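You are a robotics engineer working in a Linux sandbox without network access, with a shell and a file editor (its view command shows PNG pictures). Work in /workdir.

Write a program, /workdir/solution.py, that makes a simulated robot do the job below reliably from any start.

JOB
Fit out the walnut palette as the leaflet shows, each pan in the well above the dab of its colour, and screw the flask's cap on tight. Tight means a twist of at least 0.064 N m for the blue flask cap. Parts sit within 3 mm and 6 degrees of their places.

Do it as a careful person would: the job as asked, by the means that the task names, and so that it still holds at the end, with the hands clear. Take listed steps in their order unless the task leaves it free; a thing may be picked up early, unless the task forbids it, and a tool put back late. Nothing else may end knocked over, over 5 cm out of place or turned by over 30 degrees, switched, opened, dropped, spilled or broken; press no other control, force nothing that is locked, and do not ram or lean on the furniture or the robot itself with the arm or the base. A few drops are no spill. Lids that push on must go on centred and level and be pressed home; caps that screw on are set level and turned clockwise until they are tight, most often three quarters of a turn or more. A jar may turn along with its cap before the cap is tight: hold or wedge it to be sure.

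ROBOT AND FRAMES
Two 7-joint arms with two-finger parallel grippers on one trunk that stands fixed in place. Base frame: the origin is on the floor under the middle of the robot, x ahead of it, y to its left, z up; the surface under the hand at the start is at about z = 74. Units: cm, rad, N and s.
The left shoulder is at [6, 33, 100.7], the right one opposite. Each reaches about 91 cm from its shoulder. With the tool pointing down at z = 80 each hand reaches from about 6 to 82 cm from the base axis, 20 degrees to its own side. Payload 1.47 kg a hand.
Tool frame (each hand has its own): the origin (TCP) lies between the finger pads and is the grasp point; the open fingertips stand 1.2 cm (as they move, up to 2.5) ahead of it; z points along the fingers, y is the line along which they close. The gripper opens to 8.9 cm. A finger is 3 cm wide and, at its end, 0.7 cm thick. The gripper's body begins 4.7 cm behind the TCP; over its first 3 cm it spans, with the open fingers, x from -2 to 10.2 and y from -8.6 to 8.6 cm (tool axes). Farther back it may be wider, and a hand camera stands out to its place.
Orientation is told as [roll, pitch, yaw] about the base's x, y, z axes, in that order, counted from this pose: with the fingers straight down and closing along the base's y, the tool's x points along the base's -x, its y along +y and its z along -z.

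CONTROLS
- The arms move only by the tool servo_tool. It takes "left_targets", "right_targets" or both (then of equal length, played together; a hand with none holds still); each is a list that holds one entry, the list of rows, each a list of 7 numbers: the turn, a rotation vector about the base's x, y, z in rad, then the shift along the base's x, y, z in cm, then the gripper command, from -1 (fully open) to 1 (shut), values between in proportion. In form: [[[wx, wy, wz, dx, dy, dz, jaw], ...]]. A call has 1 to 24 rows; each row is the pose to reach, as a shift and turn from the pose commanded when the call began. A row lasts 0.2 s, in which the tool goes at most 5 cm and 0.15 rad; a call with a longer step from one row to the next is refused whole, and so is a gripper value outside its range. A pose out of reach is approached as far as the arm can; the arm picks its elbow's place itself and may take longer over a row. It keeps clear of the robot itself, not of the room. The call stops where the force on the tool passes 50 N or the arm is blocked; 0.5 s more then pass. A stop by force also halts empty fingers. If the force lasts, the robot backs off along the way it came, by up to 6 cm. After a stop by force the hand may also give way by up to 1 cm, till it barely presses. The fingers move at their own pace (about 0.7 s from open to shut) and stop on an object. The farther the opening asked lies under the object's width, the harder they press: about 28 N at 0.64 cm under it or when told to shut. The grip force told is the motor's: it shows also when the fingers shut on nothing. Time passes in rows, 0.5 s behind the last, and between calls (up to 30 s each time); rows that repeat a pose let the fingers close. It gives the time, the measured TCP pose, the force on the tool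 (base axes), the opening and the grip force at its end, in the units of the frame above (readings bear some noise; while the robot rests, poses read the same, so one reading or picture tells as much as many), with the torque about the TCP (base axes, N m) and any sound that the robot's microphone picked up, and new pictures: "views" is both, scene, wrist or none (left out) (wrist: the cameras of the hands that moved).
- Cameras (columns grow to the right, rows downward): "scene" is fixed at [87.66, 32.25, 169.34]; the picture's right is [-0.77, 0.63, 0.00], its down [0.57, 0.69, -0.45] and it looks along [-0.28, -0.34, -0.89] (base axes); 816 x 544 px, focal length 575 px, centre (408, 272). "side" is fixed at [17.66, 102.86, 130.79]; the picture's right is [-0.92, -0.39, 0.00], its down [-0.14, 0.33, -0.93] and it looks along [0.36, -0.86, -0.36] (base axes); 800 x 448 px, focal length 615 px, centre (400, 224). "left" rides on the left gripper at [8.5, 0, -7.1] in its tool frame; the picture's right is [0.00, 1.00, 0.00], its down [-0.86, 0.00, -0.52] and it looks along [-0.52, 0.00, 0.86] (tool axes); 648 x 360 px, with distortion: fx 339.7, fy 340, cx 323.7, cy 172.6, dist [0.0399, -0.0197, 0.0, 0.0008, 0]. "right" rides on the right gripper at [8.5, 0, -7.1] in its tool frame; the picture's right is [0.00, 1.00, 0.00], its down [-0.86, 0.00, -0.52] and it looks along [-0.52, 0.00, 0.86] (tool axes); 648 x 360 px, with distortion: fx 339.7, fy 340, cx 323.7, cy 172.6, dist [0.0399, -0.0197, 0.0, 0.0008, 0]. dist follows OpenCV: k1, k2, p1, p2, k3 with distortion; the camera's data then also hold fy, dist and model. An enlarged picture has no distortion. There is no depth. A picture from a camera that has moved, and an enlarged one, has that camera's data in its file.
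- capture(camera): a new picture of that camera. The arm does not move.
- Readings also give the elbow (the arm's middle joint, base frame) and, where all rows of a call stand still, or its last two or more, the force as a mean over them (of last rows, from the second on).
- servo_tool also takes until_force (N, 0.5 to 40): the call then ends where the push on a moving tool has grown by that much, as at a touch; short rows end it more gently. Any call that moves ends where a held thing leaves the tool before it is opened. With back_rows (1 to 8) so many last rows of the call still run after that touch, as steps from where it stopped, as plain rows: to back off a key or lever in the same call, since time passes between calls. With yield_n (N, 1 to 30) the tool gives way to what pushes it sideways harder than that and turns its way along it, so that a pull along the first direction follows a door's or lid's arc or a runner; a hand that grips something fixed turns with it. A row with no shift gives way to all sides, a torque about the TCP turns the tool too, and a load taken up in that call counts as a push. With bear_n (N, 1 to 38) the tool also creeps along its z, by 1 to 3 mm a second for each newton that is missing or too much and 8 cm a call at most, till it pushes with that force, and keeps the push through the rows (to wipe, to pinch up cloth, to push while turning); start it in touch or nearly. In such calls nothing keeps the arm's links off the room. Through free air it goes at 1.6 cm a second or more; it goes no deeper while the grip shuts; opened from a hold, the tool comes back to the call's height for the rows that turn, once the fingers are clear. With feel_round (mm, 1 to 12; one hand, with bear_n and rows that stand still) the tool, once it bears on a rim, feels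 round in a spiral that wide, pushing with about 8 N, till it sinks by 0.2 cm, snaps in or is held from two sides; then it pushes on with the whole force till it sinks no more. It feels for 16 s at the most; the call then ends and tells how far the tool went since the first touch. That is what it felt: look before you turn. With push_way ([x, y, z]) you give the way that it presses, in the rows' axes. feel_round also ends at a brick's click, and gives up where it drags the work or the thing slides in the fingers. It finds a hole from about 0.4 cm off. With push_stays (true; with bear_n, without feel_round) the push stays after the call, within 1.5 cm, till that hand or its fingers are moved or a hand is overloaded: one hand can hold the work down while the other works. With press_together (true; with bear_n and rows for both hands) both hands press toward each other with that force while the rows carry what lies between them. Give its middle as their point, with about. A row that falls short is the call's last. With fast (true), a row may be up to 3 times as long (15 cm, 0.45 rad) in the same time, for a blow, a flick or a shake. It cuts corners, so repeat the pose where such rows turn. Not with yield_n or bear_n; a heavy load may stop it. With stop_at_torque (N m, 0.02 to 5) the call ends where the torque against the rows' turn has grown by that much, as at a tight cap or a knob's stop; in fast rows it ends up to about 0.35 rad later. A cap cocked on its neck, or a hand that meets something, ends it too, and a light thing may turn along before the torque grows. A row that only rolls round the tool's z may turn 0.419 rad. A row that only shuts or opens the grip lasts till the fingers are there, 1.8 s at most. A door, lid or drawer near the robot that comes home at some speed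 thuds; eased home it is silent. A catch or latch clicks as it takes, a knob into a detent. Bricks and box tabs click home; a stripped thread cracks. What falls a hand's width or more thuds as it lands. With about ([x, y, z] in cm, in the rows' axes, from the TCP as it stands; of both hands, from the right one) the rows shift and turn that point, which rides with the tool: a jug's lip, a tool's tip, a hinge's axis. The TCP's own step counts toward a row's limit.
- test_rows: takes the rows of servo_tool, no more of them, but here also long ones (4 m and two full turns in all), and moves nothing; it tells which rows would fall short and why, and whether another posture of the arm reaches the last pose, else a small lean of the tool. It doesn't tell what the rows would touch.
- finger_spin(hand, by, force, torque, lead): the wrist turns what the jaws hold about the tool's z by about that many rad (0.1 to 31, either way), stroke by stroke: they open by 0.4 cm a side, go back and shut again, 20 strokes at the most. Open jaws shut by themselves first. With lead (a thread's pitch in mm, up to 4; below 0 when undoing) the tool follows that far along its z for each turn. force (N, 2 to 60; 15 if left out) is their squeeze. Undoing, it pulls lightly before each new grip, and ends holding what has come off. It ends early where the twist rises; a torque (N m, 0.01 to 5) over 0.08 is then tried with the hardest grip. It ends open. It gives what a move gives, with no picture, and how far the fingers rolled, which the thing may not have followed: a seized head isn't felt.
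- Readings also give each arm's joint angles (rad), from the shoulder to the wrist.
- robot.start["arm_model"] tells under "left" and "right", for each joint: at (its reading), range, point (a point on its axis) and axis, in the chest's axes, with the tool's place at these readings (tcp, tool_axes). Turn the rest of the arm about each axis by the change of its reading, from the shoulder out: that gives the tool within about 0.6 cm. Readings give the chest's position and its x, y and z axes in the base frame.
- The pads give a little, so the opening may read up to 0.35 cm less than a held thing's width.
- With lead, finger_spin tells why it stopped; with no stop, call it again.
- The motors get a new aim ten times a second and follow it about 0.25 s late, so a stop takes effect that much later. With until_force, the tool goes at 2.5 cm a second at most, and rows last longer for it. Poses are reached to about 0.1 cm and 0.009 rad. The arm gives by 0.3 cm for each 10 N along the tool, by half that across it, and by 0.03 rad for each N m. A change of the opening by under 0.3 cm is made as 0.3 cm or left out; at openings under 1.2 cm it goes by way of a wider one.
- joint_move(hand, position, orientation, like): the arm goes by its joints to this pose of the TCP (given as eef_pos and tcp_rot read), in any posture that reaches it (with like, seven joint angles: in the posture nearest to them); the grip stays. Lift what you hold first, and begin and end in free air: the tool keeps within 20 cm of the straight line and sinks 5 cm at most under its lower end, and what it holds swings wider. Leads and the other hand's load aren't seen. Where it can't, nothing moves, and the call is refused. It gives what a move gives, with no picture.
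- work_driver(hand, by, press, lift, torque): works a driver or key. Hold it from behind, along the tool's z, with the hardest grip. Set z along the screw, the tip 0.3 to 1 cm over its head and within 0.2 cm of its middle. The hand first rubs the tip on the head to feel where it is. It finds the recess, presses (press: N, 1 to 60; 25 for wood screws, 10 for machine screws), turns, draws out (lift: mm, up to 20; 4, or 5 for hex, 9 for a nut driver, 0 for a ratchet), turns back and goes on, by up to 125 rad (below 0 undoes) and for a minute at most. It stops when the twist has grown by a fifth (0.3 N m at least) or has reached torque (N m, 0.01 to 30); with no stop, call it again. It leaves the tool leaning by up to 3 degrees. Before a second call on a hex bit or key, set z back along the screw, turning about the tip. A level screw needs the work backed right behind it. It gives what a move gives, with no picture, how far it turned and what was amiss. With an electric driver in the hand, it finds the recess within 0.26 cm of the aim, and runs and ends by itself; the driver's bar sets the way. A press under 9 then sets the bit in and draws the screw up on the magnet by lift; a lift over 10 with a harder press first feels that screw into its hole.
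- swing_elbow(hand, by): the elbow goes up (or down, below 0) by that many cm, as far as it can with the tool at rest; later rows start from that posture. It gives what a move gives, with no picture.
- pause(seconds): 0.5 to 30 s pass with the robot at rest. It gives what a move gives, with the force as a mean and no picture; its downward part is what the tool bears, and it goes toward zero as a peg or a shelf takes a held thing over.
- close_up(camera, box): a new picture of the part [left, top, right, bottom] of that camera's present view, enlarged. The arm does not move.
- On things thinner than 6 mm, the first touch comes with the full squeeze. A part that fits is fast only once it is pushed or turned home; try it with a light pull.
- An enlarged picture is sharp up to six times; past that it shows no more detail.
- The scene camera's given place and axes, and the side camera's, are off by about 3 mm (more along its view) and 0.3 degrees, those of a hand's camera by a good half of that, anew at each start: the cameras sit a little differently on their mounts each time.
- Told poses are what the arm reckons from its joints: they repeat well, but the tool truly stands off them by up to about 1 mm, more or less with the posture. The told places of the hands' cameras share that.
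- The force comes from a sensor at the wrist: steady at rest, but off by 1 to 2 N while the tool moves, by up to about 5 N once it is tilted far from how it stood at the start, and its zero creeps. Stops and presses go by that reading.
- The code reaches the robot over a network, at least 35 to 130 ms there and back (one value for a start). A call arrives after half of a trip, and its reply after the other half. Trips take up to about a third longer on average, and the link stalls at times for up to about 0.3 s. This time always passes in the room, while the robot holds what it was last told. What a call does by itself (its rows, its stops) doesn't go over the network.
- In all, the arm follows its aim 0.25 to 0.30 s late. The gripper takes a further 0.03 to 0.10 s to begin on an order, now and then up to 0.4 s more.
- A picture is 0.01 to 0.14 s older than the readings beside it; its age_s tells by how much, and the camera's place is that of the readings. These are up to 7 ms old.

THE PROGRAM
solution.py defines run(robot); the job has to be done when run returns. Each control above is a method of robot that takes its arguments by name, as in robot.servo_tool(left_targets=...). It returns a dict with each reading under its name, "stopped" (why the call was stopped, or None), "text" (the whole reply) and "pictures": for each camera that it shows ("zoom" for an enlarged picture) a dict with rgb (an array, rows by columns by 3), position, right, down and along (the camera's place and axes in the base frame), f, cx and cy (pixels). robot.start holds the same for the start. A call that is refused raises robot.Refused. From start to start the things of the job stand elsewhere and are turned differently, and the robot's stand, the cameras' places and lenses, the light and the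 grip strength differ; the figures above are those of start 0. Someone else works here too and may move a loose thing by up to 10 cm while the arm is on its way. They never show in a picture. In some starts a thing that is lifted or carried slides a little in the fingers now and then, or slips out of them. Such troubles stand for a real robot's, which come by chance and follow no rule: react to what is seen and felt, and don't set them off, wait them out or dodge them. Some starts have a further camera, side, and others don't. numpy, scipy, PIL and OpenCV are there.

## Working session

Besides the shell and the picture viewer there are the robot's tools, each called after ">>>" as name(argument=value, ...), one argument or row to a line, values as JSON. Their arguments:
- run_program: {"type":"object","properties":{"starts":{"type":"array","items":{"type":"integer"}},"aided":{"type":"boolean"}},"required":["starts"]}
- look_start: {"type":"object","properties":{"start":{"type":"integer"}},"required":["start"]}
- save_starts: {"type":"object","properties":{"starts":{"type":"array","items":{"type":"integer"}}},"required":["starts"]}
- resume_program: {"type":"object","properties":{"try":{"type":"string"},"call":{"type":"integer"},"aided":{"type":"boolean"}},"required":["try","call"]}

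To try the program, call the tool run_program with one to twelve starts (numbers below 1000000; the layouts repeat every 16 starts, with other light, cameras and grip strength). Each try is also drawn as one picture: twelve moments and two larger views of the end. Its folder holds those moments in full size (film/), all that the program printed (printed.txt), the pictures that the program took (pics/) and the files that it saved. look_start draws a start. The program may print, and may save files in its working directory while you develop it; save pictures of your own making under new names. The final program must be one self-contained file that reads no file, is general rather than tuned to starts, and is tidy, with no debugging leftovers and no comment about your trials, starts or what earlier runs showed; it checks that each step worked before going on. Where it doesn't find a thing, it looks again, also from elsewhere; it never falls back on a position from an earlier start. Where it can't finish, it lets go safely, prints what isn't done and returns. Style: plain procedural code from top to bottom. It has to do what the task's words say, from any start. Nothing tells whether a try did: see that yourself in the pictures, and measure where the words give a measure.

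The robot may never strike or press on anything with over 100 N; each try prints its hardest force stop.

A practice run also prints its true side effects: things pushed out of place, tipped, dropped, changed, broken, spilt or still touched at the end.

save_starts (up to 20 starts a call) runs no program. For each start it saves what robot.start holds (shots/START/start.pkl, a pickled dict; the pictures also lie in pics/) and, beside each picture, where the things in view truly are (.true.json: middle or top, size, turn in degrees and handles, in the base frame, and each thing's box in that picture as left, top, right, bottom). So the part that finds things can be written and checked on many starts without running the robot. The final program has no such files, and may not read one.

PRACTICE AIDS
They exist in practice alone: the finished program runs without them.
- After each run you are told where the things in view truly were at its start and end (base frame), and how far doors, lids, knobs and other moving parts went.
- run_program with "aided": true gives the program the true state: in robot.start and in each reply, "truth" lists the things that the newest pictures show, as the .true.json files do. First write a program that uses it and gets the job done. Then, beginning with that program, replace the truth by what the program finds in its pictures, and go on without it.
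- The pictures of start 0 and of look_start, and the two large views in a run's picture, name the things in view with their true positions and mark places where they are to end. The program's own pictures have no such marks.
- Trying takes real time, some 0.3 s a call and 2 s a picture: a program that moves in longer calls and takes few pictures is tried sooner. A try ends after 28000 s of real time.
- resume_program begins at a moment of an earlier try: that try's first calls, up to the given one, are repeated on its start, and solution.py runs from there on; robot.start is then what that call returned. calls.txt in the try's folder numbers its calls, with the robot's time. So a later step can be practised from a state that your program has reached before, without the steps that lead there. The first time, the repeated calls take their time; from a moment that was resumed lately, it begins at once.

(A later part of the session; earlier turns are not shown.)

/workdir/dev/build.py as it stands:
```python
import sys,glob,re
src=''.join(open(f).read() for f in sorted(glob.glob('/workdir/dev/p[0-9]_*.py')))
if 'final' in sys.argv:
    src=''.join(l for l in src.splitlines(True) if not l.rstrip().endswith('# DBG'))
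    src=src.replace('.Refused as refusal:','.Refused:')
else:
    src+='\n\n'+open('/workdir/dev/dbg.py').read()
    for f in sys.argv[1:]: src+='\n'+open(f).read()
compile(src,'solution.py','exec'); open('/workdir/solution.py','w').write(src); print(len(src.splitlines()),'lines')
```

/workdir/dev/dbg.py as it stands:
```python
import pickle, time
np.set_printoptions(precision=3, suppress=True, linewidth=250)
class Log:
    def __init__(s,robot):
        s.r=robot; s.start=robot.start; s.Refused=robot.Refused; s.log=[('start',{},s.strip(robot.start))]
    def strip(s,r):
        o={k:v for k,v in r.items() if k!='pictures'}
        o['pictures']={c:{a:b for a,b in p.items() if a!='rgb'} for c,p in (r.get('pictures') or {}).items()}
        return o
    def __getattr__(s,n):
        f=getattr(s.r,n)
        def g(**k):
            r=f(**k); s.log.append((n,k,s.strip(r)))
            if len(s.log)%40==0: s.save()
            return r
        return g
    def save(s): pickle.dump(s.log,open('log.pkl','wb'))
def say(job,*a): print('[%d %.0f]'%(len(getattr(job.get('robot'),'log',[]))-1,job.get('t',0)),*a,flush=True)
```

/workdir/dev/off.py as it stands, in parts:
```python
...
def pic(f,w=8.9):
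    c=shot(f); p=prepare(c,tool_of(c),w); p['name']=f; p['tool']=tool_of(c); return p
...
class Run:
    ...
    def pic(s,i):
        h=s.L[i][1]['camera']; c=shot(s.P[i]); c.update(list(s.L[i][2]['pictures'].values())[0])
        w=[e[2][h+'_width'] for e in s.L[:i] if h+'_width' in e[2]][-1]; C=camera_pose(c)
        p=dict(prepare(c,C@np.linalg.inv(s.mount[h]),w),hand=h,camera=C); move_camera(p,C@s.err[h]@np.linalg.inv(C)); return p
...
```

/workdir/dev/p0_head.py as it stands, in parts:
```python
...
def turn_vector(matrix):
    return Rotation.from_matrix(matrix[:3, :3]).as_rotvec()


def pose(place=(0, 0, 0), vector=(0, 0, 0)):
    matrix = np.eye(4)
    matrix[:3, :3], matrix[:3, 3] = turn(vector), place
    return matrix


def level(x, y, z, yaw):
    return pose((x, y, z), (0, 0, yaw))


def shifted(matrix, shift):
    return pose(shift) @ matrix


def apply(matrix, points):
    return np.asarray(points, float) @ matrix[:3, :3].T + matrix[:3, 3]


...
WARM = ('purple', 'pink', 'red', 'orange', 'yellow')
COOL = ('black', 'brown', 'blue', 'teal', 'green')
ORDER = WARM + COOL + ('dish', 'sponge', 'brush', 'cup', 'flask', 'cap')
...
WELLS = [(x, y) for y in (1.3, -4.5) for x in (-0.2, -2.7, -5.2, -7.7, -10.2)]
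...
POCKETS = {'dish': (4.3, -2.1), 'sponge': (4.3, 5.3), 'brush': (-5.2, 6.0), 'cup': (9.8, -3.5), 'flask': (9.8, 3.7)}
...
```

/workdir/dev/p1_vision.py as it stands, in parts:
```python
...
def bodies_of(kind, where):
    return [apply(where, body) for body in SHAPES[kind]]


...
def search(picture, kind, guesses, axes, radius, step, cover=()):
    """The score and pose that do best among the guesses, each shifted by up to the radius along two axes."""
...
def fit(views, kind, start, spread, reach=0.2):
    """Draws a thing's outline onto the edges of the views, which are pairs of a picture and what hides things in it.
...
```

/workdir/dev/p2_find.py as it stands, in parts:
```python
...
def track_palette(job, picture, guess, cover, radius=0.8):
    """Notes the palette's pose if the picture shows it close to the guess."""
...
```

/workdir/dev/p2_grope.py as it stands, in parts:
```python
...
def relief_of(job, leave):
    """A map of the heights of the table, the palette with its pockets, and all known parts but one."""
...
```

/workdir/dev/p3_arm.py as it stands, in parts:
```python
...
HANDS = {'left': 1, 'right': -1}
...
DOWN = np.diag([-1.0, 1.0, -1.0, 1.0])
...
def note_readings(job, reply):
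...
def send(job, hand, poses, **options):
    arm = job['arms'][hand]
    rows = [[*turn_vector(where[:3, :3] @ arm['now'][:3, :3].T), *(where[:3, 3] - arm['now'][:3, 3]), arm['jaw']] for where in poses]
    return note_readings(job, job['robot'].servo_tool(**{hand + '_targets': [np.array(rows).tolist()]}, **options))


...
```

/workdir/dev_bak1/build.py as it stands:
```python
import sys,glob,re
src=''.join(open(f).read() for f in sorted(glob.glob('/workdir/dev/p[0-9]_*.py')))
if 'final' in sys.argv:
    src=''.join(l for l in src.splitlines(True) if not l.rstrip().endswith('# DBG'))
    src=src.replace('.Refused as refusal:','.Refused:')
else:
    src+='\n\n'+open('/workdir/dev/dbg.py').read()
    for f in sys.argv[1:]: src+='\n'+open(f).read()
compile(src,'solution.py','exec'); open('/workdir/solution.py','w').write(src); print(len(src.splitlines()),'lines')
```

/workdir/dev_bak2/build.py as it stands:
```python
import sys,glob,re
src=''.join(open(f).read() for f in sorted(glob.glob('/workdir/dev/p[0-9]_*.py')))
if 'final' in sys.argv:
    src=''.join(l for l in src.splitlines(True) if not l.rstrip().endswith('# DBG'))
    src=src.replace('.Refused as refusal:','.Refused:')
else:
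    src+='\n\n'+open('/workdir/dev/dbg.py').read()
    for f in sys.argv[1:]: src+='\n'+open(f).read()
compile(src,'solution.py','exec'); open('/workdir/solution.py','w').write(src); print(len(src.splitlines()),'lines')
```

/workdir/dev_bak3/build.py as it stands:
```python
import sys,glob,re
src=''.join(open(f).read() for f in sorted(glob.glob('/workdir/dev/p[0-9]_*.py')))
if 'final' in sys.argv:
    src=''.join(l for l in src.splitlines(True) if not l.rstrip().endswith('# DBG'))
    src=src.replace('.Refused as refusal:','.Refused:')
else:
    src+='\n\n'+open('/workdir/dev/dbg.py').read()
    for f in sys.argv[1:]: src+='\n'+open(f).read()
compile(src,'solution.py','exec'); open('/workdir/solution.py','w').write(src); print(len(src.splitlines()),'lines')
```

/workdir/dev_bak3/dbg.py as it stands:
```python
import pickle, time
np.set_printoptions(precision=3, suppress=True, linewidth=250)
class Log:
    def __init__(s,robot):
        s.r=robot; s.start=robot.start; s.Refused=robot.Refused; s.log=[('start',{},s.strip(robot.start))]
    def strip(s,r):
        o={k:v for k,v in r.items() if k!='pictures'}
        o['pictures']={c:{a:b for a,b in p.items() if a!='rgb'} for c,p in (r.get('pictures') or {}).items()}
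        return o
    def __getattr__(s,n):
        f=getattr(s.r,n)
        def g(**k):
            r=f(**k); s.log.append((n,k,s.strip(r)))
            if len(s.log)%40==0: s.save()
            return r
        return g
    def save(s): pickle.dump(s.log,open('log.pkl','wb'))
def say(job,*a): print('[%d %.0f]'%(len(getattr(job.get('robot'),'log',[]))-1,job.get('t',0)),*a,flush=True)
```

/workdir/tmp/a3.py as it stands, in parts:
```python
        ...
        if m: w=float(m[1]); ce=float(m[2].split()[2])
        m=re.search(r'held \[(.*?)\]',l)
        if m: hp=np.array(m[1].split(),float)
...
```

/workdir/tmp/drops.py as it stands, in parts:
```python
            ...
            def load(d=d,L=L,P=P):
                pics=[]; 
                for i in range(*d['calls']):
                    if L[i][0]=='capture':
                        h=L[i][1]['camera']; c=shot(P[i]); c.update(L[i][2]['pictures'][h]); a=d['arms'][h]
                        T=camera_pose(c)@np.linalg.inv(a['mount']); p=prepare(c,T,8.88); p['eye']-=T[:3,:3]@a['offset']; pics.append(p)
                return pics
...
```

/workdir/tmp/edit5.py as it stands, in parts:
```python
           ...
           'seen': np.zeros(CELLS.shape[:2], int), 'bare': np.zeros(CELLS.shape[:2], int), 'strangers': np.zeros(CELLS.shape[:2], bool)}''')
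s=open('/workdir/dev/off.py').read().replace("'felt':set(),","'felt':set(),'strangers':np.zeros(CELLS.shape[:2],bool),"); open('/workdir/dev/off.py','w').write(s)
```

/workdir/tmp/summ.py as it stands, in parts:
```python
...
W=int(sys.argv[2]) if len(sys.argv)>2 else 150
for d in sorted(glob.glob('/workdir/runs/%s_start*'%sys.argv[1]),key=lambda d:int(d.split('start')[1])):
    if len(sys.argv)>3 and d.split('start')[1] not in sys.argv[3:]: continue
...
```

View /workdir/tmp/o.png

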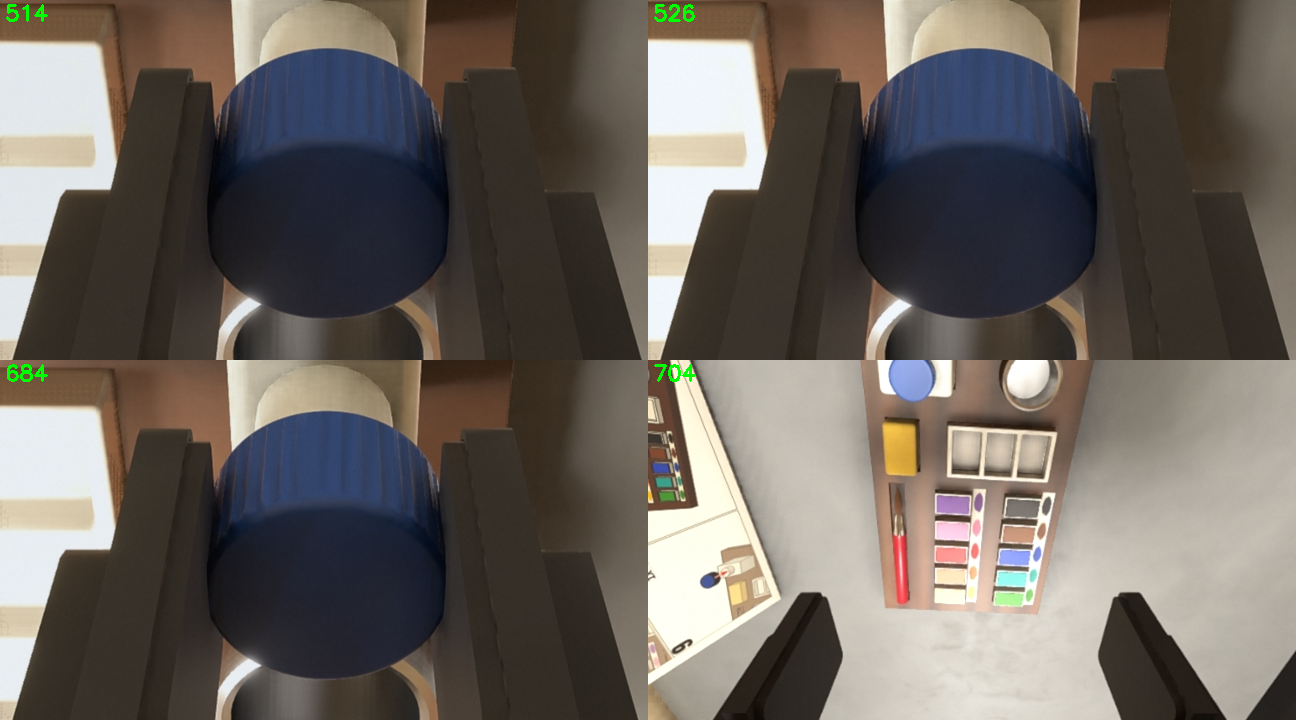

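```bash
cd /workdir && for d in runs/0*_start*; do l=$(grep -h 'insert cap' $d/printed.txt | sed -E 's/.*left //' | tr '\n' '|'); [ -n "$l" ] && echo "$(basename $d) $l"; done; grep -l feel_round runs/*/solution.py | head -20
```

```text
014_start1 -0.07 -0.07|
014_start13 -0.10 -0.10|
014_start4 0.47 0.46|-0.12 -0.12|
014_start7 -0.05 -0.05|
015_start0 -0.10 -0.10|
015_start11 -0.07 -0.07|
015_start2 0.46 0.47|-0.07 -0.07|0.72 0.61|0.46 0.44|0.51 0.47|-0.07 -0.07|
015_start3 0.41 0.41|0.41 0.40|0.37 0.36|0.40 0.39|-0.13 -0.13|
016_start10 0.01 0.01|
016_start12 0.49 0.49|-0.06 -0.06|
016_start14 -0.06 -0.06|
016_start19 -0.05 -0.05|
016_start6 -0.05 -0.05|
016_start7 0.50 0.50|-0.07 -0.07|
016_start8 -0.00 -0.00|
018_start15 -0.05 -0.05|
018_start33 -0.15 -0.15|
018_start34 0.45 0.45|0.51 0.51|0.48 0.48|0.47 0.47|0.47 0.47|0.47 0.47|0.45 0.45|0.41 0.41|0.47 0.47|0.47 0.47|0.46 0.46|0.48 0.48|0.44 0.44|0.44 0.44|-0.04 -0.04|
018_start36 -0.04 -0.04|
018_start37 0.42 0.42|-0.11 -0.11|
018_start41 0.50 0.50|-0.10 -0.10|
018_start43 -0.03 -0.03|
018_start45 0.40 0.40|0.42 0.42|-0.08 -0.08|
runs/005_start0/solution.py
runs/006_start0/solution.py
```

```bash
cd /workdir && cat > tmp/e7.py <<'EOF'
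exec(open('/workdir/dev/off.py').read())
rows=[]
for d in sorted(glob.glob('/workdir/runs/01[68]_start*')):
    name=os.path.basename(d)
    if 'insert cap' not in open(d+'/printed.txt').read(): continue
    R=Run(name)
    for n,l in enumerate(R.txt):
        if 'insert cap' not in l: continue
        i=int(l[1:].split()[0]); left=float(l.split()[-1]); aim=eval(l[l.index('('):l.index(')')+1])
        line=[x for x in R.txt[:n] if 'line [' in x][-1]; c=int(line[1:].split()[0])
        hv=np.array([float(v) for v in re.search(r'held \[(.*?)\]',line)[1].split()])
        wide,zoom=R.pic(c-1),R.pic(c); h=wide['hand']; T=wide['tool']
        cap=T@pose(hv)@DOWN
        cap=fit([(wide,[]),(zoom,[])],'cap',cap,(0.3,0.3,0.3,0.002,0.002,0.005),reach=0.15)
        tr=[t for e in R.L[:c][::-1] for t in (e[2].get('truth') or []) if 'flask' in t['name'] and 'cap' not in t['name']][0]
        fl=level(*tr['centre'][:2],74.6,np.radians(tr['yaw']))
        job=R.job(ORDER[:-1]); 
        track_palette(job,wide,level(*[t for t in R.L[c-1][2]['truth'] if 'palette' in t['name']][0]['centre'][:2],74,np.radians([t for t in R.L[c-1][2]['truth'] if 'palette' in t['name']][0]['yaw'])),wide['fingers']+bodies_of('cap',cap),0.4)
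        rel=relief_of(job,'flask'); fl=job['palette']@job['placed']['flask']
        views=[(dict(p,relief=rel),[b for b in p['fingers']]+bodies_of('cap',cap)) for p in (wide,zoom)]
        f2=fit(views,'flask',fl,(0.1,0.1,0.02,0.003,0.003,0.03),reach=0.15)
        j={'arms':{k:{} for k in HANDS}}; note_readings(j,R.L[i][2]); end=j['arms'][h]['now']
        capend=end@np.linalg.inv(T)@cap
        o=[T[:2,:2].T@(capend[:2,3]-apply(f,(0,0,6.4))[:2]) for f in (fl,f2)]
        drift=T[:2,:2].T@(capend[:2,3]-cap[:2,3])
        ok=left<0.2
        print(name,i,'OK ' if ok else '-- ',aim,'pocket',o[0],'seen',o[1],'drift',drift,'tilt',end[:2,2],'z %.2f'%(capend[2,3]-81))
        rows.append((ok,*o[0],*o[1],*drift))
np.save('tmp/capo.npy',rows)
EOF
python3 tmp/e7.py 2>&1 | sed -E 's/ +/ /g'
```

```text
016_start10 515 OK (-0.03, 0) pocket [-0.039 0.134] seen [0.001 0.081] drift [-0.025 0.062] tilt [0.004 0.001] z -0.58
016_start12 555 -- (-0.03, 0) pocket [-0.013 -0.044] seen [-0.026 -0.102] drift [ 0.081 -0.073] tilt [-0.007 0.003] z -0.06
016_start12 564 OK (-0.1, 0) pocket [-0.082 -0.032] seen [-0.094 -0.084] drift [-0.043 -0.06 ] tilt [-0.006 0.005] z -0.61
016_start14 444 OK (-0.03, 0) pocket [-0.013 -0.124] seen [ 0.002 -0.106] drift [ 0.01 -0.129] tilt [ 0.002 -0.002] z -0.64
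016_start19 563 OK (-0.03, 0) pocket [0.096 0.011] seen [0.11 0.015] drift [ 0.098 -0.013] tilt [0. 0.002] z -0.55
016_start6 478 OK (-0.03, 0) pocket [0.023 0.038] seen [0.062 0.061] drift [ 0.002 -0.02 ] tilt [-0.005 -0.001] z -0.56
016_start7 654 -- (-0.03, 0) pocket [0.024 0.209] seen [0.052 0.185] drift [0.046 0.141] tilt [-0.004 0.003] z -0.07
016_start7 663 OK (-0.1, 0) pocket [-0.091 0.117] seen [-0.071 0.097] drift [-0.005 0.148] tilt [-0.003 0.002] z -0.63
016_start8 476 OK (-0.03, 0) pocket [0.021 0.039] seen [0.062 0.094] drift [0.048 0.137] tilt [-0.005 0.002] z -0.62
018_start15 502 OK (-0.03, 0) pocket [-0.106 -0.057] seen [-0.082 -0.061] drift [-0.093 -0.114] tilt [0.002 0.001] z -0.59
018_start33 503 OK (-0.03, 0) pocket [-0.082 -0.004] seen [-0.104 0.032] drift [-0.164 0.038] tilt [ 0.005 -0.003] z -0.65
018_start34 516 -- (-0.03, 0) pocket [0.176 0.101] seen [0.162 0.095] drift [0.13 0.088] tilt [-0.002 -0.005] z -0.05
018_start34 522 -- (-0.1, 0) pocket [0.015 0.016] seen [-0.019 0.043] drift [0.16 0.095] tilt [-0.004 0.005] z 0.01
018_start34 528 -- (0.04, 0) pocket [0.154 0.003] seen [0.098 0.029] drift [0.204 0.083] tilt [-0. -0.005] z -0.03
018_start34 534 -- (-0.03, -0.08) pocket [ 0.052 -0.03 ] seen [-0.001 -0.012] drift [0.12 0.039] tilt [-0.005 0.006] z -0.02
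018_start34 540 -- (-0.03, 0.08) pocket [0.11 0.087] seen [0.054 0.116] drift [0.22 0.025] tilt [-0. -0.005] z -0.03
018_start34 546 -- (-0.17, 0) pocket [-0.101 0.02 ] seen [-0.156 0.053] drift [0.108 0.067] tilt [0.004 0.002] z -0.03
018_start34 552 -- (0.11, 0) pocket [0.244 0.06 ] seen [0.182 0.075] drift [0.206 0.091] tilt [-0. -0.007] z -0.04
018_start34 598 -- (-0.03, 0) pocket [0.176 0.049] seen [0.126 0.078] drift [0.175 0.069] tilt [ 0.002 -0. ] z -0.05
018_start34 604 -- (-0.1, 0) pocket [-0.033 0.035] seen [-0.091 0.067] drift [0.108 0.142] tilt [-0.002 -0.009] z -0.04
018_start34 610 -- (0.04, 0) pocket [ 0.144 -0.003] seen [0.086 0.033] drift [0.147 0.119] tilt [-0.005 0.004] z -0.05
018_start34 619 -- (-0.03, -0.08) pocket [ 0.121 -0.069] seen [ 0.077 -0.04 ] drift [ 0.148 -0.045] tilt [-0.002 -0.009] z -0.05
018_start34 625 -- (-0.03, 0.08) pocket [0.066 0.092] seen [0.012 0.127] drift [0.083 0.109] tilt [-0.005 0.004] z -0.03
018_start34 631 -- (-0.17, 0) pocket [-0.071 0.002] seen [-0.129 0.016] drift [0.138 0.066] tilt [-0.001 -0.009] z -0.04
018_start34 640 -- (0.11, 0) pocket [0.306 0.01 ] seen [0.252 0.034] drift [0.073 0.027] tilt [-0.002 -0.008] z -0.05
018_start34 686 OK (-0.03, 0) pocket [0.133 0.06 ] seen [0.078 0.084] drift [0.057 0.039] tilt [0. 0.002] z -0.55
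018_start36 436 OK (-0.03, 0) pocket [0.027 0.004] seen [0.063 0.045] drift [0.098 0.035] tilt [0. 0.] z -0.62
018_start37 433 -- (-0.03, 0) pocket [-0.149 -0.019] seen [-0.096 -0.062] drift [-0.069 -0.079] tilt [ 0.004 -0.006] z -0.03
018_start37 439 OK (-0.1, 0) pocket [-0.13 0.06] seen [-0.113 0.023] drift [-0.066 0.112] tilt [-0.003 0.001] z -0.59
018_start41 471 -- (-0.03, 0) pocket [-0.057 -0.077] seen [-0.037 -0.1 ] drift [-0.057 -0.08 ] tilt [ 0.002 -0.002] z -0.13
018_start41 477 OK (-0.1, 0) pocket [-0.132 -0.043] seen [-0.124 -0.061] drift [-0.121 -0.054] tilt [-0.007 -0.003] z -0.70
018_start43 457 OK (-0.03, 0) pocket [-0.073 0.081] seen [-0.085 0.055] drift [-0.12 0.077] tilt [ 0.002 -0.001] z -0.55
018_start45 470 -- (-0.03, 0) pocket [-0.029 0.02 ] seen [-0.036 -0.009] drift [-0.062 0.05 ] tilt [0.002 0.002] z -0.12
018_start45 476 -- (-0.1, 0) pocket [-0.121 0.013] seen [-0.148 0.057] drift [ 0.043 -0.047] tilt [-0. -0.002] z -0.11
018_start45 482 OK (0.04, 0) pocket [0.011 0.029] seen [-0.009 -0.011] drift [-0.012 -0.077] tilt [-0. -0.002] z -0.64
```

```bash
cd /workdir && cat > dev/exp4.py <<'EOF'
def run(robot):
    robot = Log(robot)
    job = {'robot': robot, 'arms': {hand: {'jaw': 1.0} for hand in HANDS}}
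    note_readings(job, robot.pause(seconds=0.5))
    hand = 'right'; arm = job['arms'][hand]
    def go(goal, n=1, **o):
        a = arm['now']
        return send(job, hand, [pose(a[:3, 3] + (goal[:3, 3] - a[:3, 3]) * k / n, turn_vector(goal[:3, :3] @ a[:3, :3].T) * k / n) @ pose(vector=turn_vector(a)) for k in range(1, n + 1)], **o)
    for force, yaw in ((3.0, 3.091), (8.0, 3.091), (3.0, 3.091 - 0.26)):
        print('force', force, 'yaw', yaw)
        go(level(65.6, -16.6, 84.3, yaw) @ DOWN, 3)
        for y in (-16.68, -16.6, -16.52):
            out = []
            for x in (65.44, 65.52, 65.6, 65.68):
                go(level(x, y, 84.2, yaw) @ DOWN)
                go(level(x, y, 84.1, yaw) @ DOWN)
                go(level(x, y, 84.0, yaw) @ DOWN)
                a = arm['now'][:3, 3].copy()
                r = go(shifted(arm['now'], (0, 0, -0.6)), 5, until_force=force)
                b = arm['now'][:3, 3].copy()
                out.append('%s %.2f %.2f>%.2f %.2f z%.2f F%.1f' % ('IN' if b[2] < 83.6 else '--', a[0] - 65, a[1] + 16, b[0] - 65, b[1] + 16, b[2] - 83, r['right_contact_force'][2]))
                go(shifted(arm['now'], (0, 0, 84.25 - b[2])), 3)
            print(' | '.join(out))
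    robot.save()
EOF
python3 dev/build.py dev/exp4.py; sed -n 510,515p runs/018_start34/calls.txt | cut -c1-150
```

```text
1756 lines
510 856.3 s capture
511 856.7 s capture
512 858.5 s servo_tool
513 858.6 s capture
514 858.8 s close_up
515 860.1 s servo_tool
```

>>> resume_program(
  try="018_start34",
  call=512,
  aided=true,
)

```text
start 34: the program ran to its end; ended at 1066 s after 184 calls; force stops 0; side effects: palette lid is still touched; picture: runs/019_start34/film.png
truly, at the start (base frame, cm): walnut palette middle [62.5, -6.6, 75.0], turned -93.0 degrees; yellow whole pan middle [46.0, 18.6, 74.6], turned 129.0 degrees; orange whole pan middle [48.8, 4.7, 74.6], turned 43.0 degrees; red whole pan middle [61.1, 14.8, 74.6], turned -158.0 degrees; pink whole pan middle [82.2, 9.2, 74.6], turned 84.0 degrees; purple whole pan middle [54.0, 10.7, 74.6], turned -20.0 degrees; green whole pan middle [55.6, 29.8, 74.6], turned 60.0 degrees; teal whole pan middle [54.5, 19.3, 74.6], turned -5.0 degrees; blue whole pan middle [73.2, 21.5, 74.6], turned 68.0 degrees; brown whole pan middle [63.4, 20.1, 74.6], turned -96.0 degrees; black whole pan middle [49.3, -8.2, 74.6], turned 29.0 degrees; china mixing dish middle [35.0, -22.8, 74.7], turned -44.0 degrees; blotting sponge middle [74.0, -26.4, 75.1], turned -144.0 degrees; steel water cup middle [61.0, -44.8, 75.6], turned -72.0 degrees; water flask middle [62.2, -34.6, 77.2], turned -118.0 degrees; travel brush middle [61.0, -24.2, 74.6], turned 13.0 degrees
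truly, at the end (base frame, cm): walnut palette middle [62.5, -6.6, 75.0], turned -93.0 degrees; yellow whole pan middle [64.3, 3.5, 76.2], turned 87.0 degrees; orange whole pan middle [64.1, 1.0, 76.2], turned 87.0 degrees; red whole pan middle [64.0, -1.5, 76.2], turned -93.0 degrees; pink whole pan middle [63.9, -4.0, 76.2], turned 87.0 degrees; purple whole pan middle [63.8, -6.5, 76.2], turned 87.0 degrees; green whole pan middle [58.5, 3.8, 76.2], turned 87.0 degrees; teal whole pan middle [58.4, 1.3, 76.2], turned -93.0 degrees; blue whole pan middle [58.3, -1.2, 76.2], turned 87.0 degrees; brown whole pan middle [58.1, -3.7, 76.2], turned -93.0 degrees; black whole pan middle [58.0, -6.2, 76.2], turned 87.0 degrees; china mixing dish middle [60.1, -10.8, 76.3], turned -93.0 degrees; blotting sponge middle [67.5, -11.2, 76.3], turned -93.0 degrees; steel water cup middle [58.4, -16.2, 76.8], turned -25.0 degrees; water flask middle [65.8, -16.6, 78.8], turned -93.0 degrees; travel brush middle [68.7, -1.7, 76.2], turned -93.0 degrees
force 3.0 yaw 3.091
-- 0.39 -0.67>0.43 -0.63 z0.82 F0.3 | -- 0.52 -0.70>0.54 -0.66 z0.83 F0.3 | -- 0.47 -0.64>0.61 -0.64 z0.82 F0.2 | -- 0.63 -0.65>0.65 -0.66 z0.80 F0.2
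IN 0.43 -0.67>0.41 -0.67 z0.31 F-0.8 | IN 0.45 -0.60>0.44 -0.62 z0.42 F-0.6 | IN 0.63 -0.65>0.68 -0.65 z0.47 F-0.3 | IN 0.69 -0.56>0.67 -0.57 z0.45 F0.5
IN 0.41 -0.52>0.39 -0.54 z0.47 F0.7 | IN 0.63 -0.53>0.57 -0.56 z0.38 F-0.1 | IN 0.59 -0.50>0.60 -0.51 z0.41 F-0.4 | IN 0.69 -0.54>0.64 -0.56 z0.32 F0.0
force 8.0 yaw 3.091
IN 0.44 -0.65>0.46 -0.62 z0.39 F0.2 | IN 0.56 -0.72>0.60 -0.70 z0.38 F0.2 | IN 0.59 -0.67>0.63 -0.67 z0.36 F-0.3 | IN 0.69 -0.68>0.75 -0.69 z0.46 F0.2
IN 0.25 -0.54>0.26 -0.55 z0.32 F2.1 | IN 0.59 -0.58>0.55 -0.58 z0.30 F-0.2 | IN 0.57 -0.59>0.57 -0.61 z0.39 F-0.3 | IN 0.69 -0.58>0.70 -0.60 z0.42 F0.6
IN 0.40 -0.55>0.41 -0.55 z0.34 F0.8 | IN 0.47 -0.50>0.58 -0.53 z0.43 F0.9 | IN 0.59 -0.53>0.57 -0.53 z0.45 F0.4 | IN 0.66 -0.47>0.70 -0.51 z0.32 F1.3
force 3.0 yaw 2.8310000000000004
IN 0.26 -0.75>0.24 -0.78 z0.31 F0.6 | IN 0.58 -0.82>0.51 -0.86 z0.42 F0.9 | IN 0.62 -0.74>0.62 -0.71 z0.48 F0.8 | IN 0.67 -0.67>0.65 -0.66 z0.37 F1.7
IN 0.44 -0.55>0.43 -0.57 z0.39 F1.1 | IN 0.46 -0.53>0.52 -0.56 z0.40 F0.1 | IN 0.65 -0.64>0.57 -0.66 z0.47 F-0.2 | IN 0.67 -0.58>0.71 -0.61 z0.38 F-0.2
IN 0.55 -0.61>0.25 -0.48 z0.24 F2.3 | IN 0.57 -0.52>0.54 -0.53 z0.37 F-0.5 | IN 0.59 -0.53>0.59 -0.51 z0.47 F-0.1 | IN 0.66 -0.54>0.65 -0.54 z0.42 F0.0
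```

```bash
cd /workdir && cat > dev/exp4.py <<'EOF'
def run(robot):
    robot = Log(robot)
    job = {'robot': robot, 'arms': {hand: {'jaw': 1.0} for hand in HANDS}}
    note_readings(job, robot.pause(seconds=0.5))
    hand = 'right'; arm = job['arms'][hand]
    def go(goal, n=1, **o):
        a = arm['now']
        return send(job, hand, [pose(a[:3, 3] + (goal[:3, 3] - a[:3, 3]) * k / n, turn_vector(goal[:3, :3] @ a[:3, :3].T) * k / n) @ pose(vector=turn_vector(a)) for k in range(1, n + 1)], **o)
    def flask():
        t = [x for x in robot.capture(camera='right')['truth'] if 'flask' in x['name']][0]
        return t['centre'], t['tilt']
    force, yaw = 9.0, 3.091
    for rad in (0.35, 0.25, 0.18, 0.12, 0.06, 0.0):
        for way in ((1, 0), (0, 1), (-1, 0), (0, -1)):
            x, y = 65.62 + rad * way[0], -16.6 + rad * way[1]
            go(level(x, y, 84.2, yaw) @ DOWN)
            go(level(x, y, 84.1, yaw) @ DOWN)
            go(level(x, y, 84.0, yaw) @ DOWN)
            a = arm['now'][:3, 3].copy()
            r = go(shifted(arm['now'], (0, 0, -0.65)), 5, until_force=force)
            b = arm['now'][:3, 3].copy()
            f = flask()
            go(shifted(arm['now'], (0, 0, 84.25 - b[2])), 3)
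            g = flask()
            print('%s %.2f %.2f>%.2f %.2f z%.2f F%.1f' % ('IN' if b[2] < 83.6 else '--', a[0] - 65.62, a[1] + 16.6, b[0] - 65.62, b[1] + 16.6, b[2] - 83, r['right_contact_force'][2]), bool(r['stopped']), f, g)
            if g[0][2] > 78:
                robot.save()
                return
    robot.save()
EOF
python3 dev/build.py dev/exp4.py
```

```text
1761 lines
```

>>> resume_program(
  try="018_start34",
  call=512,
  aided=true,
)

```text
start 34: the program ran to its end; ended at 924 s after 78 calls; force stops 0; side effects: palette lid is still touched; picture: runs/020_start34/film.png
truly, at the start (base frame, cm): walnut palette middle [62.5, -6.6, 75.0], turned -93.0 degrees; yellow whole pan middle [46.0, 18.6, 74.6], turned 129.0 degrees; orange whole pan middle [48.8, 4.7, 74.6], turned 43.0 degrees; red whole pan middle [61.1, 14.8, 74.6], turned -158.0 degrees; pink whole pan middle [82.2, 9.2, 74.6], turned 84.0 degrees; purple whole pan middle [54.0, 10.7, 74.6], turned -20.0 degrees; green whole pan middle [55.6, 29.8, 74.6], turned 60.0 degrees; teal whole pan middle [54.5, 19.3, 74.6], turned -5.0 degrees; blue whole pan middle [73.2, 21.5, 74.6], turned 68.0 degrees; brown whole pan middle [63.4, 20.1, 74.6], turned -96.0 degrees; black whole pan middle [49.3, -8.2, 74.6], turned 29.0 degrees; china mixing dish middle [35.0, -22.8, 74.7], turned -44.0 degrees; blotting sponge middle [74.0, -26.4, 75.1], turned -144.0 degrees; steel water cup middle [61.0, -44.8, 75.6], turned -72.0 degrees; water flask middle [62.2, -34.6, 77.2], turned -118.0 degrees; travel brush middle [61.0, -24.2, 74.6], turned 13.0 degrees
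truly, at the end (base frame, cm): walnut palette middle [62.5, -6.6, 75.0], turned -93.0 degrees; yellow whole pan middle [64.3, 3.5, 76.2], turned 87.0 degrees; orange whole pan middle [64.2, 1.0, 76.2], turned 87.0 degrees; red whole pan middle [64.1, -1.5, 76.2], turned -93.0 degrees; pink whole pan middle [63.9, -4.0, 76.2], turned 87.0 degrees; purple whole pan middle [63.8, -6.5, 76.2], turned 87.0 degrees; green whole pan middle [58.5, 3.8, 76.2], turned 87.0 degrees; teal whole pan middle [58.4, 1.3, 76.2], turned -93.0 degrees; blue whole pan middle [58.3, -1.2, 76.2], turned 87.0 degrees; brown whole pan middle [58.1, -3.7, 76.2], turned -93.0 degrees; black whole pan middle [58.0, -6.2, 76.2], turned 87.0 degrees; china mixing dish middle [60.1, -10.8, 76.3], turned -93.0 degrees; blotting sponge middle [67.6, -11.2, 76.3], turned -93.0 degrees; steel water cup middle [58.5, -16.2, 76.8], turned -24.0 degrees; water flask middle [65.7, -16.6, 78.8], turned -92.0 degrees; travel brush middle [68.7, -1.7, 76.2], turned -94.0 degrees
-- 0.36 0.03>0.41 0.01 z0.83 F6.1 False ([65.7, -16.6, 77.8], 0) ([65.6, -16.6, 77.8], 0)
-- -0.01 0.26>0.08 0.29 z0.83 F6.7 False ([65.7, -16.6, 77.8], 0) ([65.7, -16.6, 77.8], 0)
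-- -0.34 0.02>-0.25 0.05 z0.79 F6.2 False ([65.7, -16.6, 77.8], 0) ([65.6, -16.6, 77.8], 0)
-- 0.05 -0.27>0.07 -0.27 z0.82 F4.9 False ([65.7, -16.6, 77.8], 0) ([65.6, -16.6, 77.8], 0)
-- 0.20 -0.07>0.28 -0.01 z0.80 F5.1 False ([65.7, -16.6, 77.8], 0) ([65.7, -16.6, 77.8], 0)
-- 0.00 0.18>0.06 0.22 z0.82 F6.7 False ([65.7, -16.6, 77.8], 0) ([65.7, -16.6, 77.8], 0)
IN -0.17 0.04>-0.19 0.06 z0.42 F-0.3 False ([65.6, -16.6, 77.8], 0) ([65.6, -16.6, 77.8], 0)
-- 0.02 -0.21>0.09 -0.25 z0.80 F5.4 False ([65.7, -16.6, 77.8], 0) ([65.7, -16.6, 77.8], 0)
-- 0.19 -0.05>0.31 -0.06 z0.82 F5.2 False ([65.7, -16.6, 77.8], 0) ([65.7, -16.6, 77.8], 1)
-- 0.06 0.25>0.10 0.28 z0.80 F5.1 False ([65.7, -16.6, 77.8], 0) ([65.7, -16.6, 77.8], 1)
IN -0.14 -0.09>-0.11 -0.06 z0.31 F-0.6 False ([65.7, -16.6, 77.9], 1) ([65.7, -16.6, 78.8], 1)
```

```bash
cd /workdir && cat > dev/exp4.py <<'EOF'
def run(robot):
    robot = Log(robot)
    job = {'robot': robot, 'arms': {hand: {'jaw': 1.0} for hand in HANDS}}
    note_readings(job, robot.pause(seconds=0.5))
    hand = 'right'; arm = job['arms'][hand]
    def go(goal, n=1, **o):
        a = arm['now']
        return send(job, hand, [pose(a[:3, 3] + (goal[:3, 3] - a[:3, 3]) * k / n, turn_vector(goal[:3, :3] @ a[:3, :3].T) * k / n) @ pose(vector=turn_vector(a)) for k in range(1, n + 1)], **o)
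    def flask():
        t = [x for x in robot.capture(camera='right')['truth'] if 'flask' in x['name']][0]
        return t['centre'], t['tilt']
    yaw, rng, rows = 3.091, np.random.default_rng(1), []
    for k in range(80):
        force = (3.0, 9.0)[k % 2]
        x, y = 65.48 + rng.uniform(-.17, .17), -16.62 + rng.uniform(-.15, .15)
        go(level(x, y, 84.15, yaw) @ DOWN)
        go(level(x, y, 84.0, yaw) @ DOWN)
        a = arm['now'][:3, 3].copy()
        r = go(shifted(arm['now'], (0, 0, 83.47 - a[2])), 4, until_force=force)
        b = arm['now'][:3, 3].copy()
        go(shifted(arm['now'], (0, 0, 84.25 - b[2])), 3)
        g = flask() if b[2] < 83.7 else ((0, 0, 0), 0)
        rows.append((force, *a, *b, r['right_contact_force'][2], g[0][2], g[1]))
        if g[0][2] > 78:
            break
    np.save('rows.npy', rows)
    print(len(rows))
EOF
python3 dev/build.py dev/exp4.py
```

```text
1759 lines
```

>>> resume_program(
  try="018_start34",
  call=512,
  aided=true,
)

```text
start 34: the program ran to its end; ended at 977 s after 110 calls; force stops 0; side effects: palette lid is still touched; picture: runs/021_start34/film.png
truly, at the start (base frame, cm): walnut palette middle [62.5, -6.6, 75.0], turned -93.0 degrees; yellow whole pan middle [46.0, 18.6, 74.6], turned 129.0 degrees; orange whole pan middle [48.8, 4.7, 74.6], turned 43.0 degrees; red whole pan middle [61.1, 14.8, 74.6], turned -158.0 degrees; pink whole pan middle [82.2, 9.2, 74.6], turned 84.0 degrees; purple whole pan middle [54.0, 10.7, 74.6], turned -20.0 degrees; green whole pan middle [55.6, 29.8, 74.6], turned 60.0 degrees; teal whole pan middle [54.5, 19.3, 74.6], turned -5.0 degrees; blue whole pan middle [73.2, 21.5, 74.6], turned 68.0 degrees; brown whole pan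 middle [63.4, 20.1, 74.6], turned -96.0 degrees; black whole pan middle [49.3, -8.2, 74.6], turned 29.0 degrees; china mixing dish middle [35.0, -22.8, 74.7], turned -44.0 degrees; blotting sponge middle [74.0, -26.4, 75.1], turned -144.0 degrees; steel water cup middle [61.0, -44.8, 75.6], turned -72.0 degrees; water flask middle [62.2, -34.6, 77.2], turned -118.0 degrees; travel brush middle [61.0, -24.2, 74.6], turned 13.0 degrees
truly, at the end (base frame, cm): walnut palette middle [62.5, -6.6, 75.0], turned -93.0 degrees; yellow whole pan middle [64.3, 3.5, 76.2], turned 87.0 degrees; orange whole pan middle [64.2, 1.0, 76.2], turned 87.0 degrees; red whole pan middle [64.1, -1.5, 76.2], turned -93.0 degrees; pink whole pan middle [63.9, -4.0, 76.2], turned 87.0 degrees; purple whole pan middle [63.8, -6.5, 76.2], turned 87.0 degrees; green whole pan middle [58.5, 3.8, 76.2], turned 87.0 degrees; teal whole pan middle [58.4, 1.3, 76.2], turned -93.0 degrees; blue whole pan middle [58.3, -1.2, 76.2], turned 87.0 degrees; brown whole pan middle [58.1, -3.7, 76.2], turned -93.0 degrees; black whole pan middle [58.0, -6.2, 76.2], turned 87.0 degrees; china mixing dish middle [60.1, -10.8, 76.3], turned -93.0 degrees; blotting sponge middle [67.6, -11.2, 76.3], turned -93.0 degrees; steel water cup middle [58.5, -16.2, 76.8], turned -24.0 degrees; water flask middle [65.7, -16.6, 78.8], turned -93.0 degrees; travel brush middle [68.7, -1.7, 76.2], turned -94.0 degrees
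26
```

```bash
cd /workdir && python3 - <<'EOF'
import numpy as np
np.set_printoptions(precision=2,suppress=True,linewidth=200)
r=np.load('runs/021_start34/rows.npy'); r[:,[1,4]]-=65; r[:,[2,5]]+=16; r[:,[3,6]]-=83
for x in r: print('IN' if x[6]<0.7 else '--',x)
EOF
```

```text
IN [ 3.    0.49 -0.49  1.    0.47 -0.45  0.42 -0.4  77.8   0.  ]
-- [ 9.    0.37 -0.52  0.94  0.45 -0.5   0.8   4.1   0.    0.  ]
-- [ 3.    0.42 -0.69  1.08  0.48 -0.67  0.81  0.2   0.    0.  ]
-- [ 9.    0.63 -0.76  1.06  0.69 -0.73  0.81  5.6   0.    0.  ]
-- [ 3.    0.46 -0.74  1.03  0.47 -0.72  0.83  0.    0.    0.  ]
-- [ 9.    0.61 -0.68  1.    0.68 -0.62  0.82  3.6   0.    0.  ]
-- [ 3.    0.39 -0.51  1.06  0.4  -0.51  0.84  0.1   0.    0.  ]
-- [ 9.    0.33 -0.65  1.01  0.48 -0.6   0.83  4.1   0.    0.  ]
IN [ 3.    0.41 -0.58  1.06  0.4  -0.59  0.46 -0.3  77.8   0.  ]
-- [ 9.    0.36 -0.69  1.    0.49 -0.62  0.79  5.5   0.    0.  ]
-- [ 3.    0.55 -0.71  0.94  0.57 -0.66  0.8  -0.1   0.    0.  ]
-- [ 9.    0.51 -0.41  1.    0.52 -0.46  0.83  3.4   0.    0.  ]
-- [ 3.    0.61 -0.59  1.04  0.64 -0.57  0.82 -0.2   0.    0.  ]
-- [ 9.    0.54 -0.68  0.96  0.57 -0.62  0.8   4.5   0.    0.  ]
-- [ 3.    0.41 -0.47  1.09  0.43 -0.49  0.83  0.1   0.    0.  ]
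-- [ 9.    0.48 -0.77  0.89  0.55 -0.7   0.79  4.    0.    0.  ]
IN [ 3.    0.56 -0.61  0.98  0.55 -0.59  0.45  0.   77.8   0.  ]
-- [ 9.    0.54 -0.5   1.01  0.59 -0.47  0.82  4.4   0.    0.  ]
-- [ 3.    0.32 -0.65  0.96  0.35 -0.62  0.83  0.5   0.    0.  ]
-- [ 9.    0.5  -0.79  0.97  0.51 -0.7   0.82  3.9   0.    0.  ]
-- [ 3.    0.56 -0.53  1.02  0.59 -0.52  0.84  0.4   0.    0.  ]
-- [ 9.    0.5  -0.71  1.03  0.56 -0.7   0.83  4.3   0.    0.  ]
-- [ 3.    0.59 -0.55  1.09  0.64 -0.52  0.84  0.2   0.    0.  ]
IN [ 9.    0.48 -0.56  1.04  0.47 -0.6   0.46 -0.1  77.8   0.  ]
-- [ 3.    0.28 -0.49  0.98  0.35 -0.47  0.81  0.3   0.    0.  ]
IN [ 9.    0.56 -0.63  1.01  0.56 -0.57  0.42 -0.3  78.8   0.  ]
```

```bash
cd /workdir && cat > tmp/e8.py <<'EOF'
import pickle,numpy as np,glob
np.set_printoptions(precision=3,suppress=True,linewidth=200)
# change of tracking error for small moves: d = (measured step) - (commanded step)
D=[]
for d in sorted(glob.glob('/workdir/runs/01[68]_start*')):
    L=pickle.load(open(d+'/log.pkl','rb')); prev={}; hist={'left':[],'right':[]}
    for i,(n,k,r) in enumerate(L):
        if 'left_eef_pos' not in r: continue
        for h in ('left','right'):
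            p=np.array(r[h+'_eef_pos'])
            if n=='servo_tool' and h+'_targets' in k:
                row=np.array(k[h+'_targets'][0][-1]); 
                if r['stopped'] or 'bear_n' in k: hist[h]=[]
                elif np.abs(row[:6]).max()>1e-9:
                    hist[h].append((p-prev[h]-row[3:6],row[3:6],k.get('until_force')))
                    if k.get('until_force')==3.0 and len(hist[h])>2: D.append([np.r_[x[0],x[1]] for x in hist[h][-3:]])
            elif n!='servo_tool': hist[h]=[]
            prev[h]=p
D=np.array(D); print(D.shape)
print('std of step errors',D[:,:,:3].std(0)); print('mean',D[:,:,:3].mean(0))
for ax in (0,1):
    X=np.column_stack([D[:,0,ax],D[:,1,ax],D[:,1,3+ax],np.ones(len(D))]); y=D[:,2,ax]
    c=np.linalg.lstsq(X,y,rcond=None)[0]; print('descent',ax,c,y.std(),(y-X@c).std())
    X=np.column_stack([D[:,0,ax],D[:,1,3+ax],np.ones(len(D))]); y=D[:,1,ax]
    c=np.linalg.lstsq(X,y,rcond=None)[0]; print('correction',ax,c,y.std(),(y-X@c).std())
EOF
python3 tmp/e8.py
```

```text
(89, 3, 6)
std of step errors [[0.05  0.043 0.052]
 [0.041 0.039 0.049]
 [0.036 0.035 0.05 ]]
mean [[-0.     0.01  -0.002]
 [-0.002 -0.002  0.005]
 [ 0.012 -0.011  0.079]]
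descent 0 [-0.312 -0.592  0.01   0.011] 0.03628465501937435 0.02696737514239229
correction 0 [-0.27   0.003 -0.002] 0.040847817846007585 0.03866656430490641
descent 1 [-0.237 -0.518 -0.002 -0.01 ] 0.034842332482362764 0.029231337288043845
correction 1 [-0.353 -0.002  0.001] 0.039382188006095026 0.03606827850313335
```

```bash
cd /workdir && cat > tmp/fin.py <<'EOF'
# final true errors of all parts in the palette's frame (aided logs)
import sys
exec(open('/workdir/dev/off.py').read())
seats=dict(POCKETS,**dict(zip(WARM+COOL,WELLS)))
for d in sorted(sum([glob.glob('/workdir/runs/%s_start*'%a) for a in sys.argv[1:]],[])):
    L=pickle.load(open(d+'/log.pkl','rb')); T={}
    for e in L:
        for t in e[2].get('truth') or []:
            T[t['name'].split()[0] if 'pan' in t['name'] else t['name'].split()[-1]]=t
    P=level(*T['palette']['centre'][:2],74,np.radians(T['palette']['yaw']))
    E={n:apply(np.linalg.inv(P),T[n]['centre'])[:2]-seats[n] for n in seats}
    ref=np.mean([E[n] for n in ('purple','pink','red','orange','yellow')],axis=0)
    txt=open(d+'/printed.txt').read()
    s=[re.sub(' +',' ',l.split('brush')[1].split(']')[0]) for l in txt.splitlines() if 'SEATED brush' in l]
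    ln=[re.sub(' +',' ',l) for l in txt[txt.index('PLAN brush'):txt.index('insert brush')].splitlines() if 'line' in l or 'over' in l and 'hover' not in l] if 'insert brush' in txt else ['']
    print(os.path.basename(d),'brush',(E['brush']-ref).round(2),T['brush']['tilt'],'sponge',(E['sponge']-ref).round(2),s,ln[0].split('slid')[-1][:22])
EOF
python3 tmp/fin.py 016 018
```

```text
016_start10 brush [-0.02 -0.09] 0 sponge [0.03 0.05] [' [-0.045 -0.005 0.004', ' [ 0.051 -0.051 0.009', ' [ 0.037 -0.055 0.011']  [-0.015 0.002 0.086 -
016_start12 brush [0.16 0.02] 0 sponge [-0.01 -0.07] [' [0.043 0.044 0.01 ', ' [ 0.12 -0. 0.037']  [-0.095 0.005 -0. 0. 
016_start14 brush [0.1  0.09] 0 sponge [ 0.02 -0.1 ] [' [0.097 0.033 0.025', ' [ 0.049 0.045 -0.005']  [ 0.124 0.008 -0. -0.
016_start15 brush [-21.39  26.95] 0 sponge [-0.07 -0.03] [] 
016_start19 brush [0.08 0.06] 0 sponge [-0.01 -0.07] [' [-0.033 0.054 0.01 ', ' [ 0.073 -0.035 -0.029']  [-0.056 -0. 0. -0. 0.
016_start6 brush [-0.01 -0.06] 0 sponge [-0.03  0.06] [' [-0.116 -0.028 0.01 ', ' [-0.049 -0.055 -0.052']  [ 0.03 0.024 0. 0. -0
016_start7 brush [ 0.04 -0.14] 0 sponge [-0.03 -0.11] [' [-0.137 -0.044 0.013', ' [ 0.03 -0.02 0.03']  [-0.002 0. 0. 0. -0. 
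016_start8 brush [0.06 0.06] 0 sponge [ 0.05 -0.01] [' [-0.029 0.013 0.005', ' [ 0.042 0.037 -0.017']  [-0.213 0.003 -0. 0. 
018_start15 brush [-0.05 -0.03] 0 sponge [ 0.01 -0.02] [' [-0.071 -0.048 0.017', ' [-0.051 -0.05 0.008']  [-0.11 -0.006 0. -0. 
018_start33 brush [ 0.24 -0.06] 0 sponge [ 0.03 -0.03] [' [-0.152 0.026 0.029', ' [ 0.272 -0.035 -0.006']  [ 0.085 0.009 0. 0. -
018_start34 brush [-0.04 -0.06] 0 sponge [0.   0.04] [' [-0.112 0.064 -0.002', ' [-0.074 0.008 0.011']  [ 0.077 -0.011 0. 0. 
018_start36 brush [0.07 0.08] 0 sponge [ 0.04 -0.05] [' [-0.133 0.033 0.023', ' [ 0.093 0.016 -0.004']  [-0.071 0.011 0. -0. 
018_start37 brush [-0.05  0.09] 0 sponge [-0.01 -0.01] [' [-0.056 0.047 -0.001', ' [-0.008 0. 0.081']  [ 0.12 0.002 -0. -0. 
018_start41 brush [ 0.18 -0.04] 0 sponge [ 0.07 -0.01] [' [0.032 0.039 0.023', ' [ 0.118 0.01 -0.01 ']  [ 0.063 0.006 -0. 0. 
018_start43 brush [-0.14  0.02] 0 sponge [-0.1   0.15] [' [-0.094 0.05 0.003', ' [-0.065 0.065 -0.002']  [ 0.025 -0.001 -0. -0
018_start45 brush [ 0.1  -0.07] 0 sponge [-0.05 -0.04] [' [-0.135 -0.006 0.01 ', ' [ 0.146 -0.038 0.013']  [-0.024 0.042 -0. -0.
```

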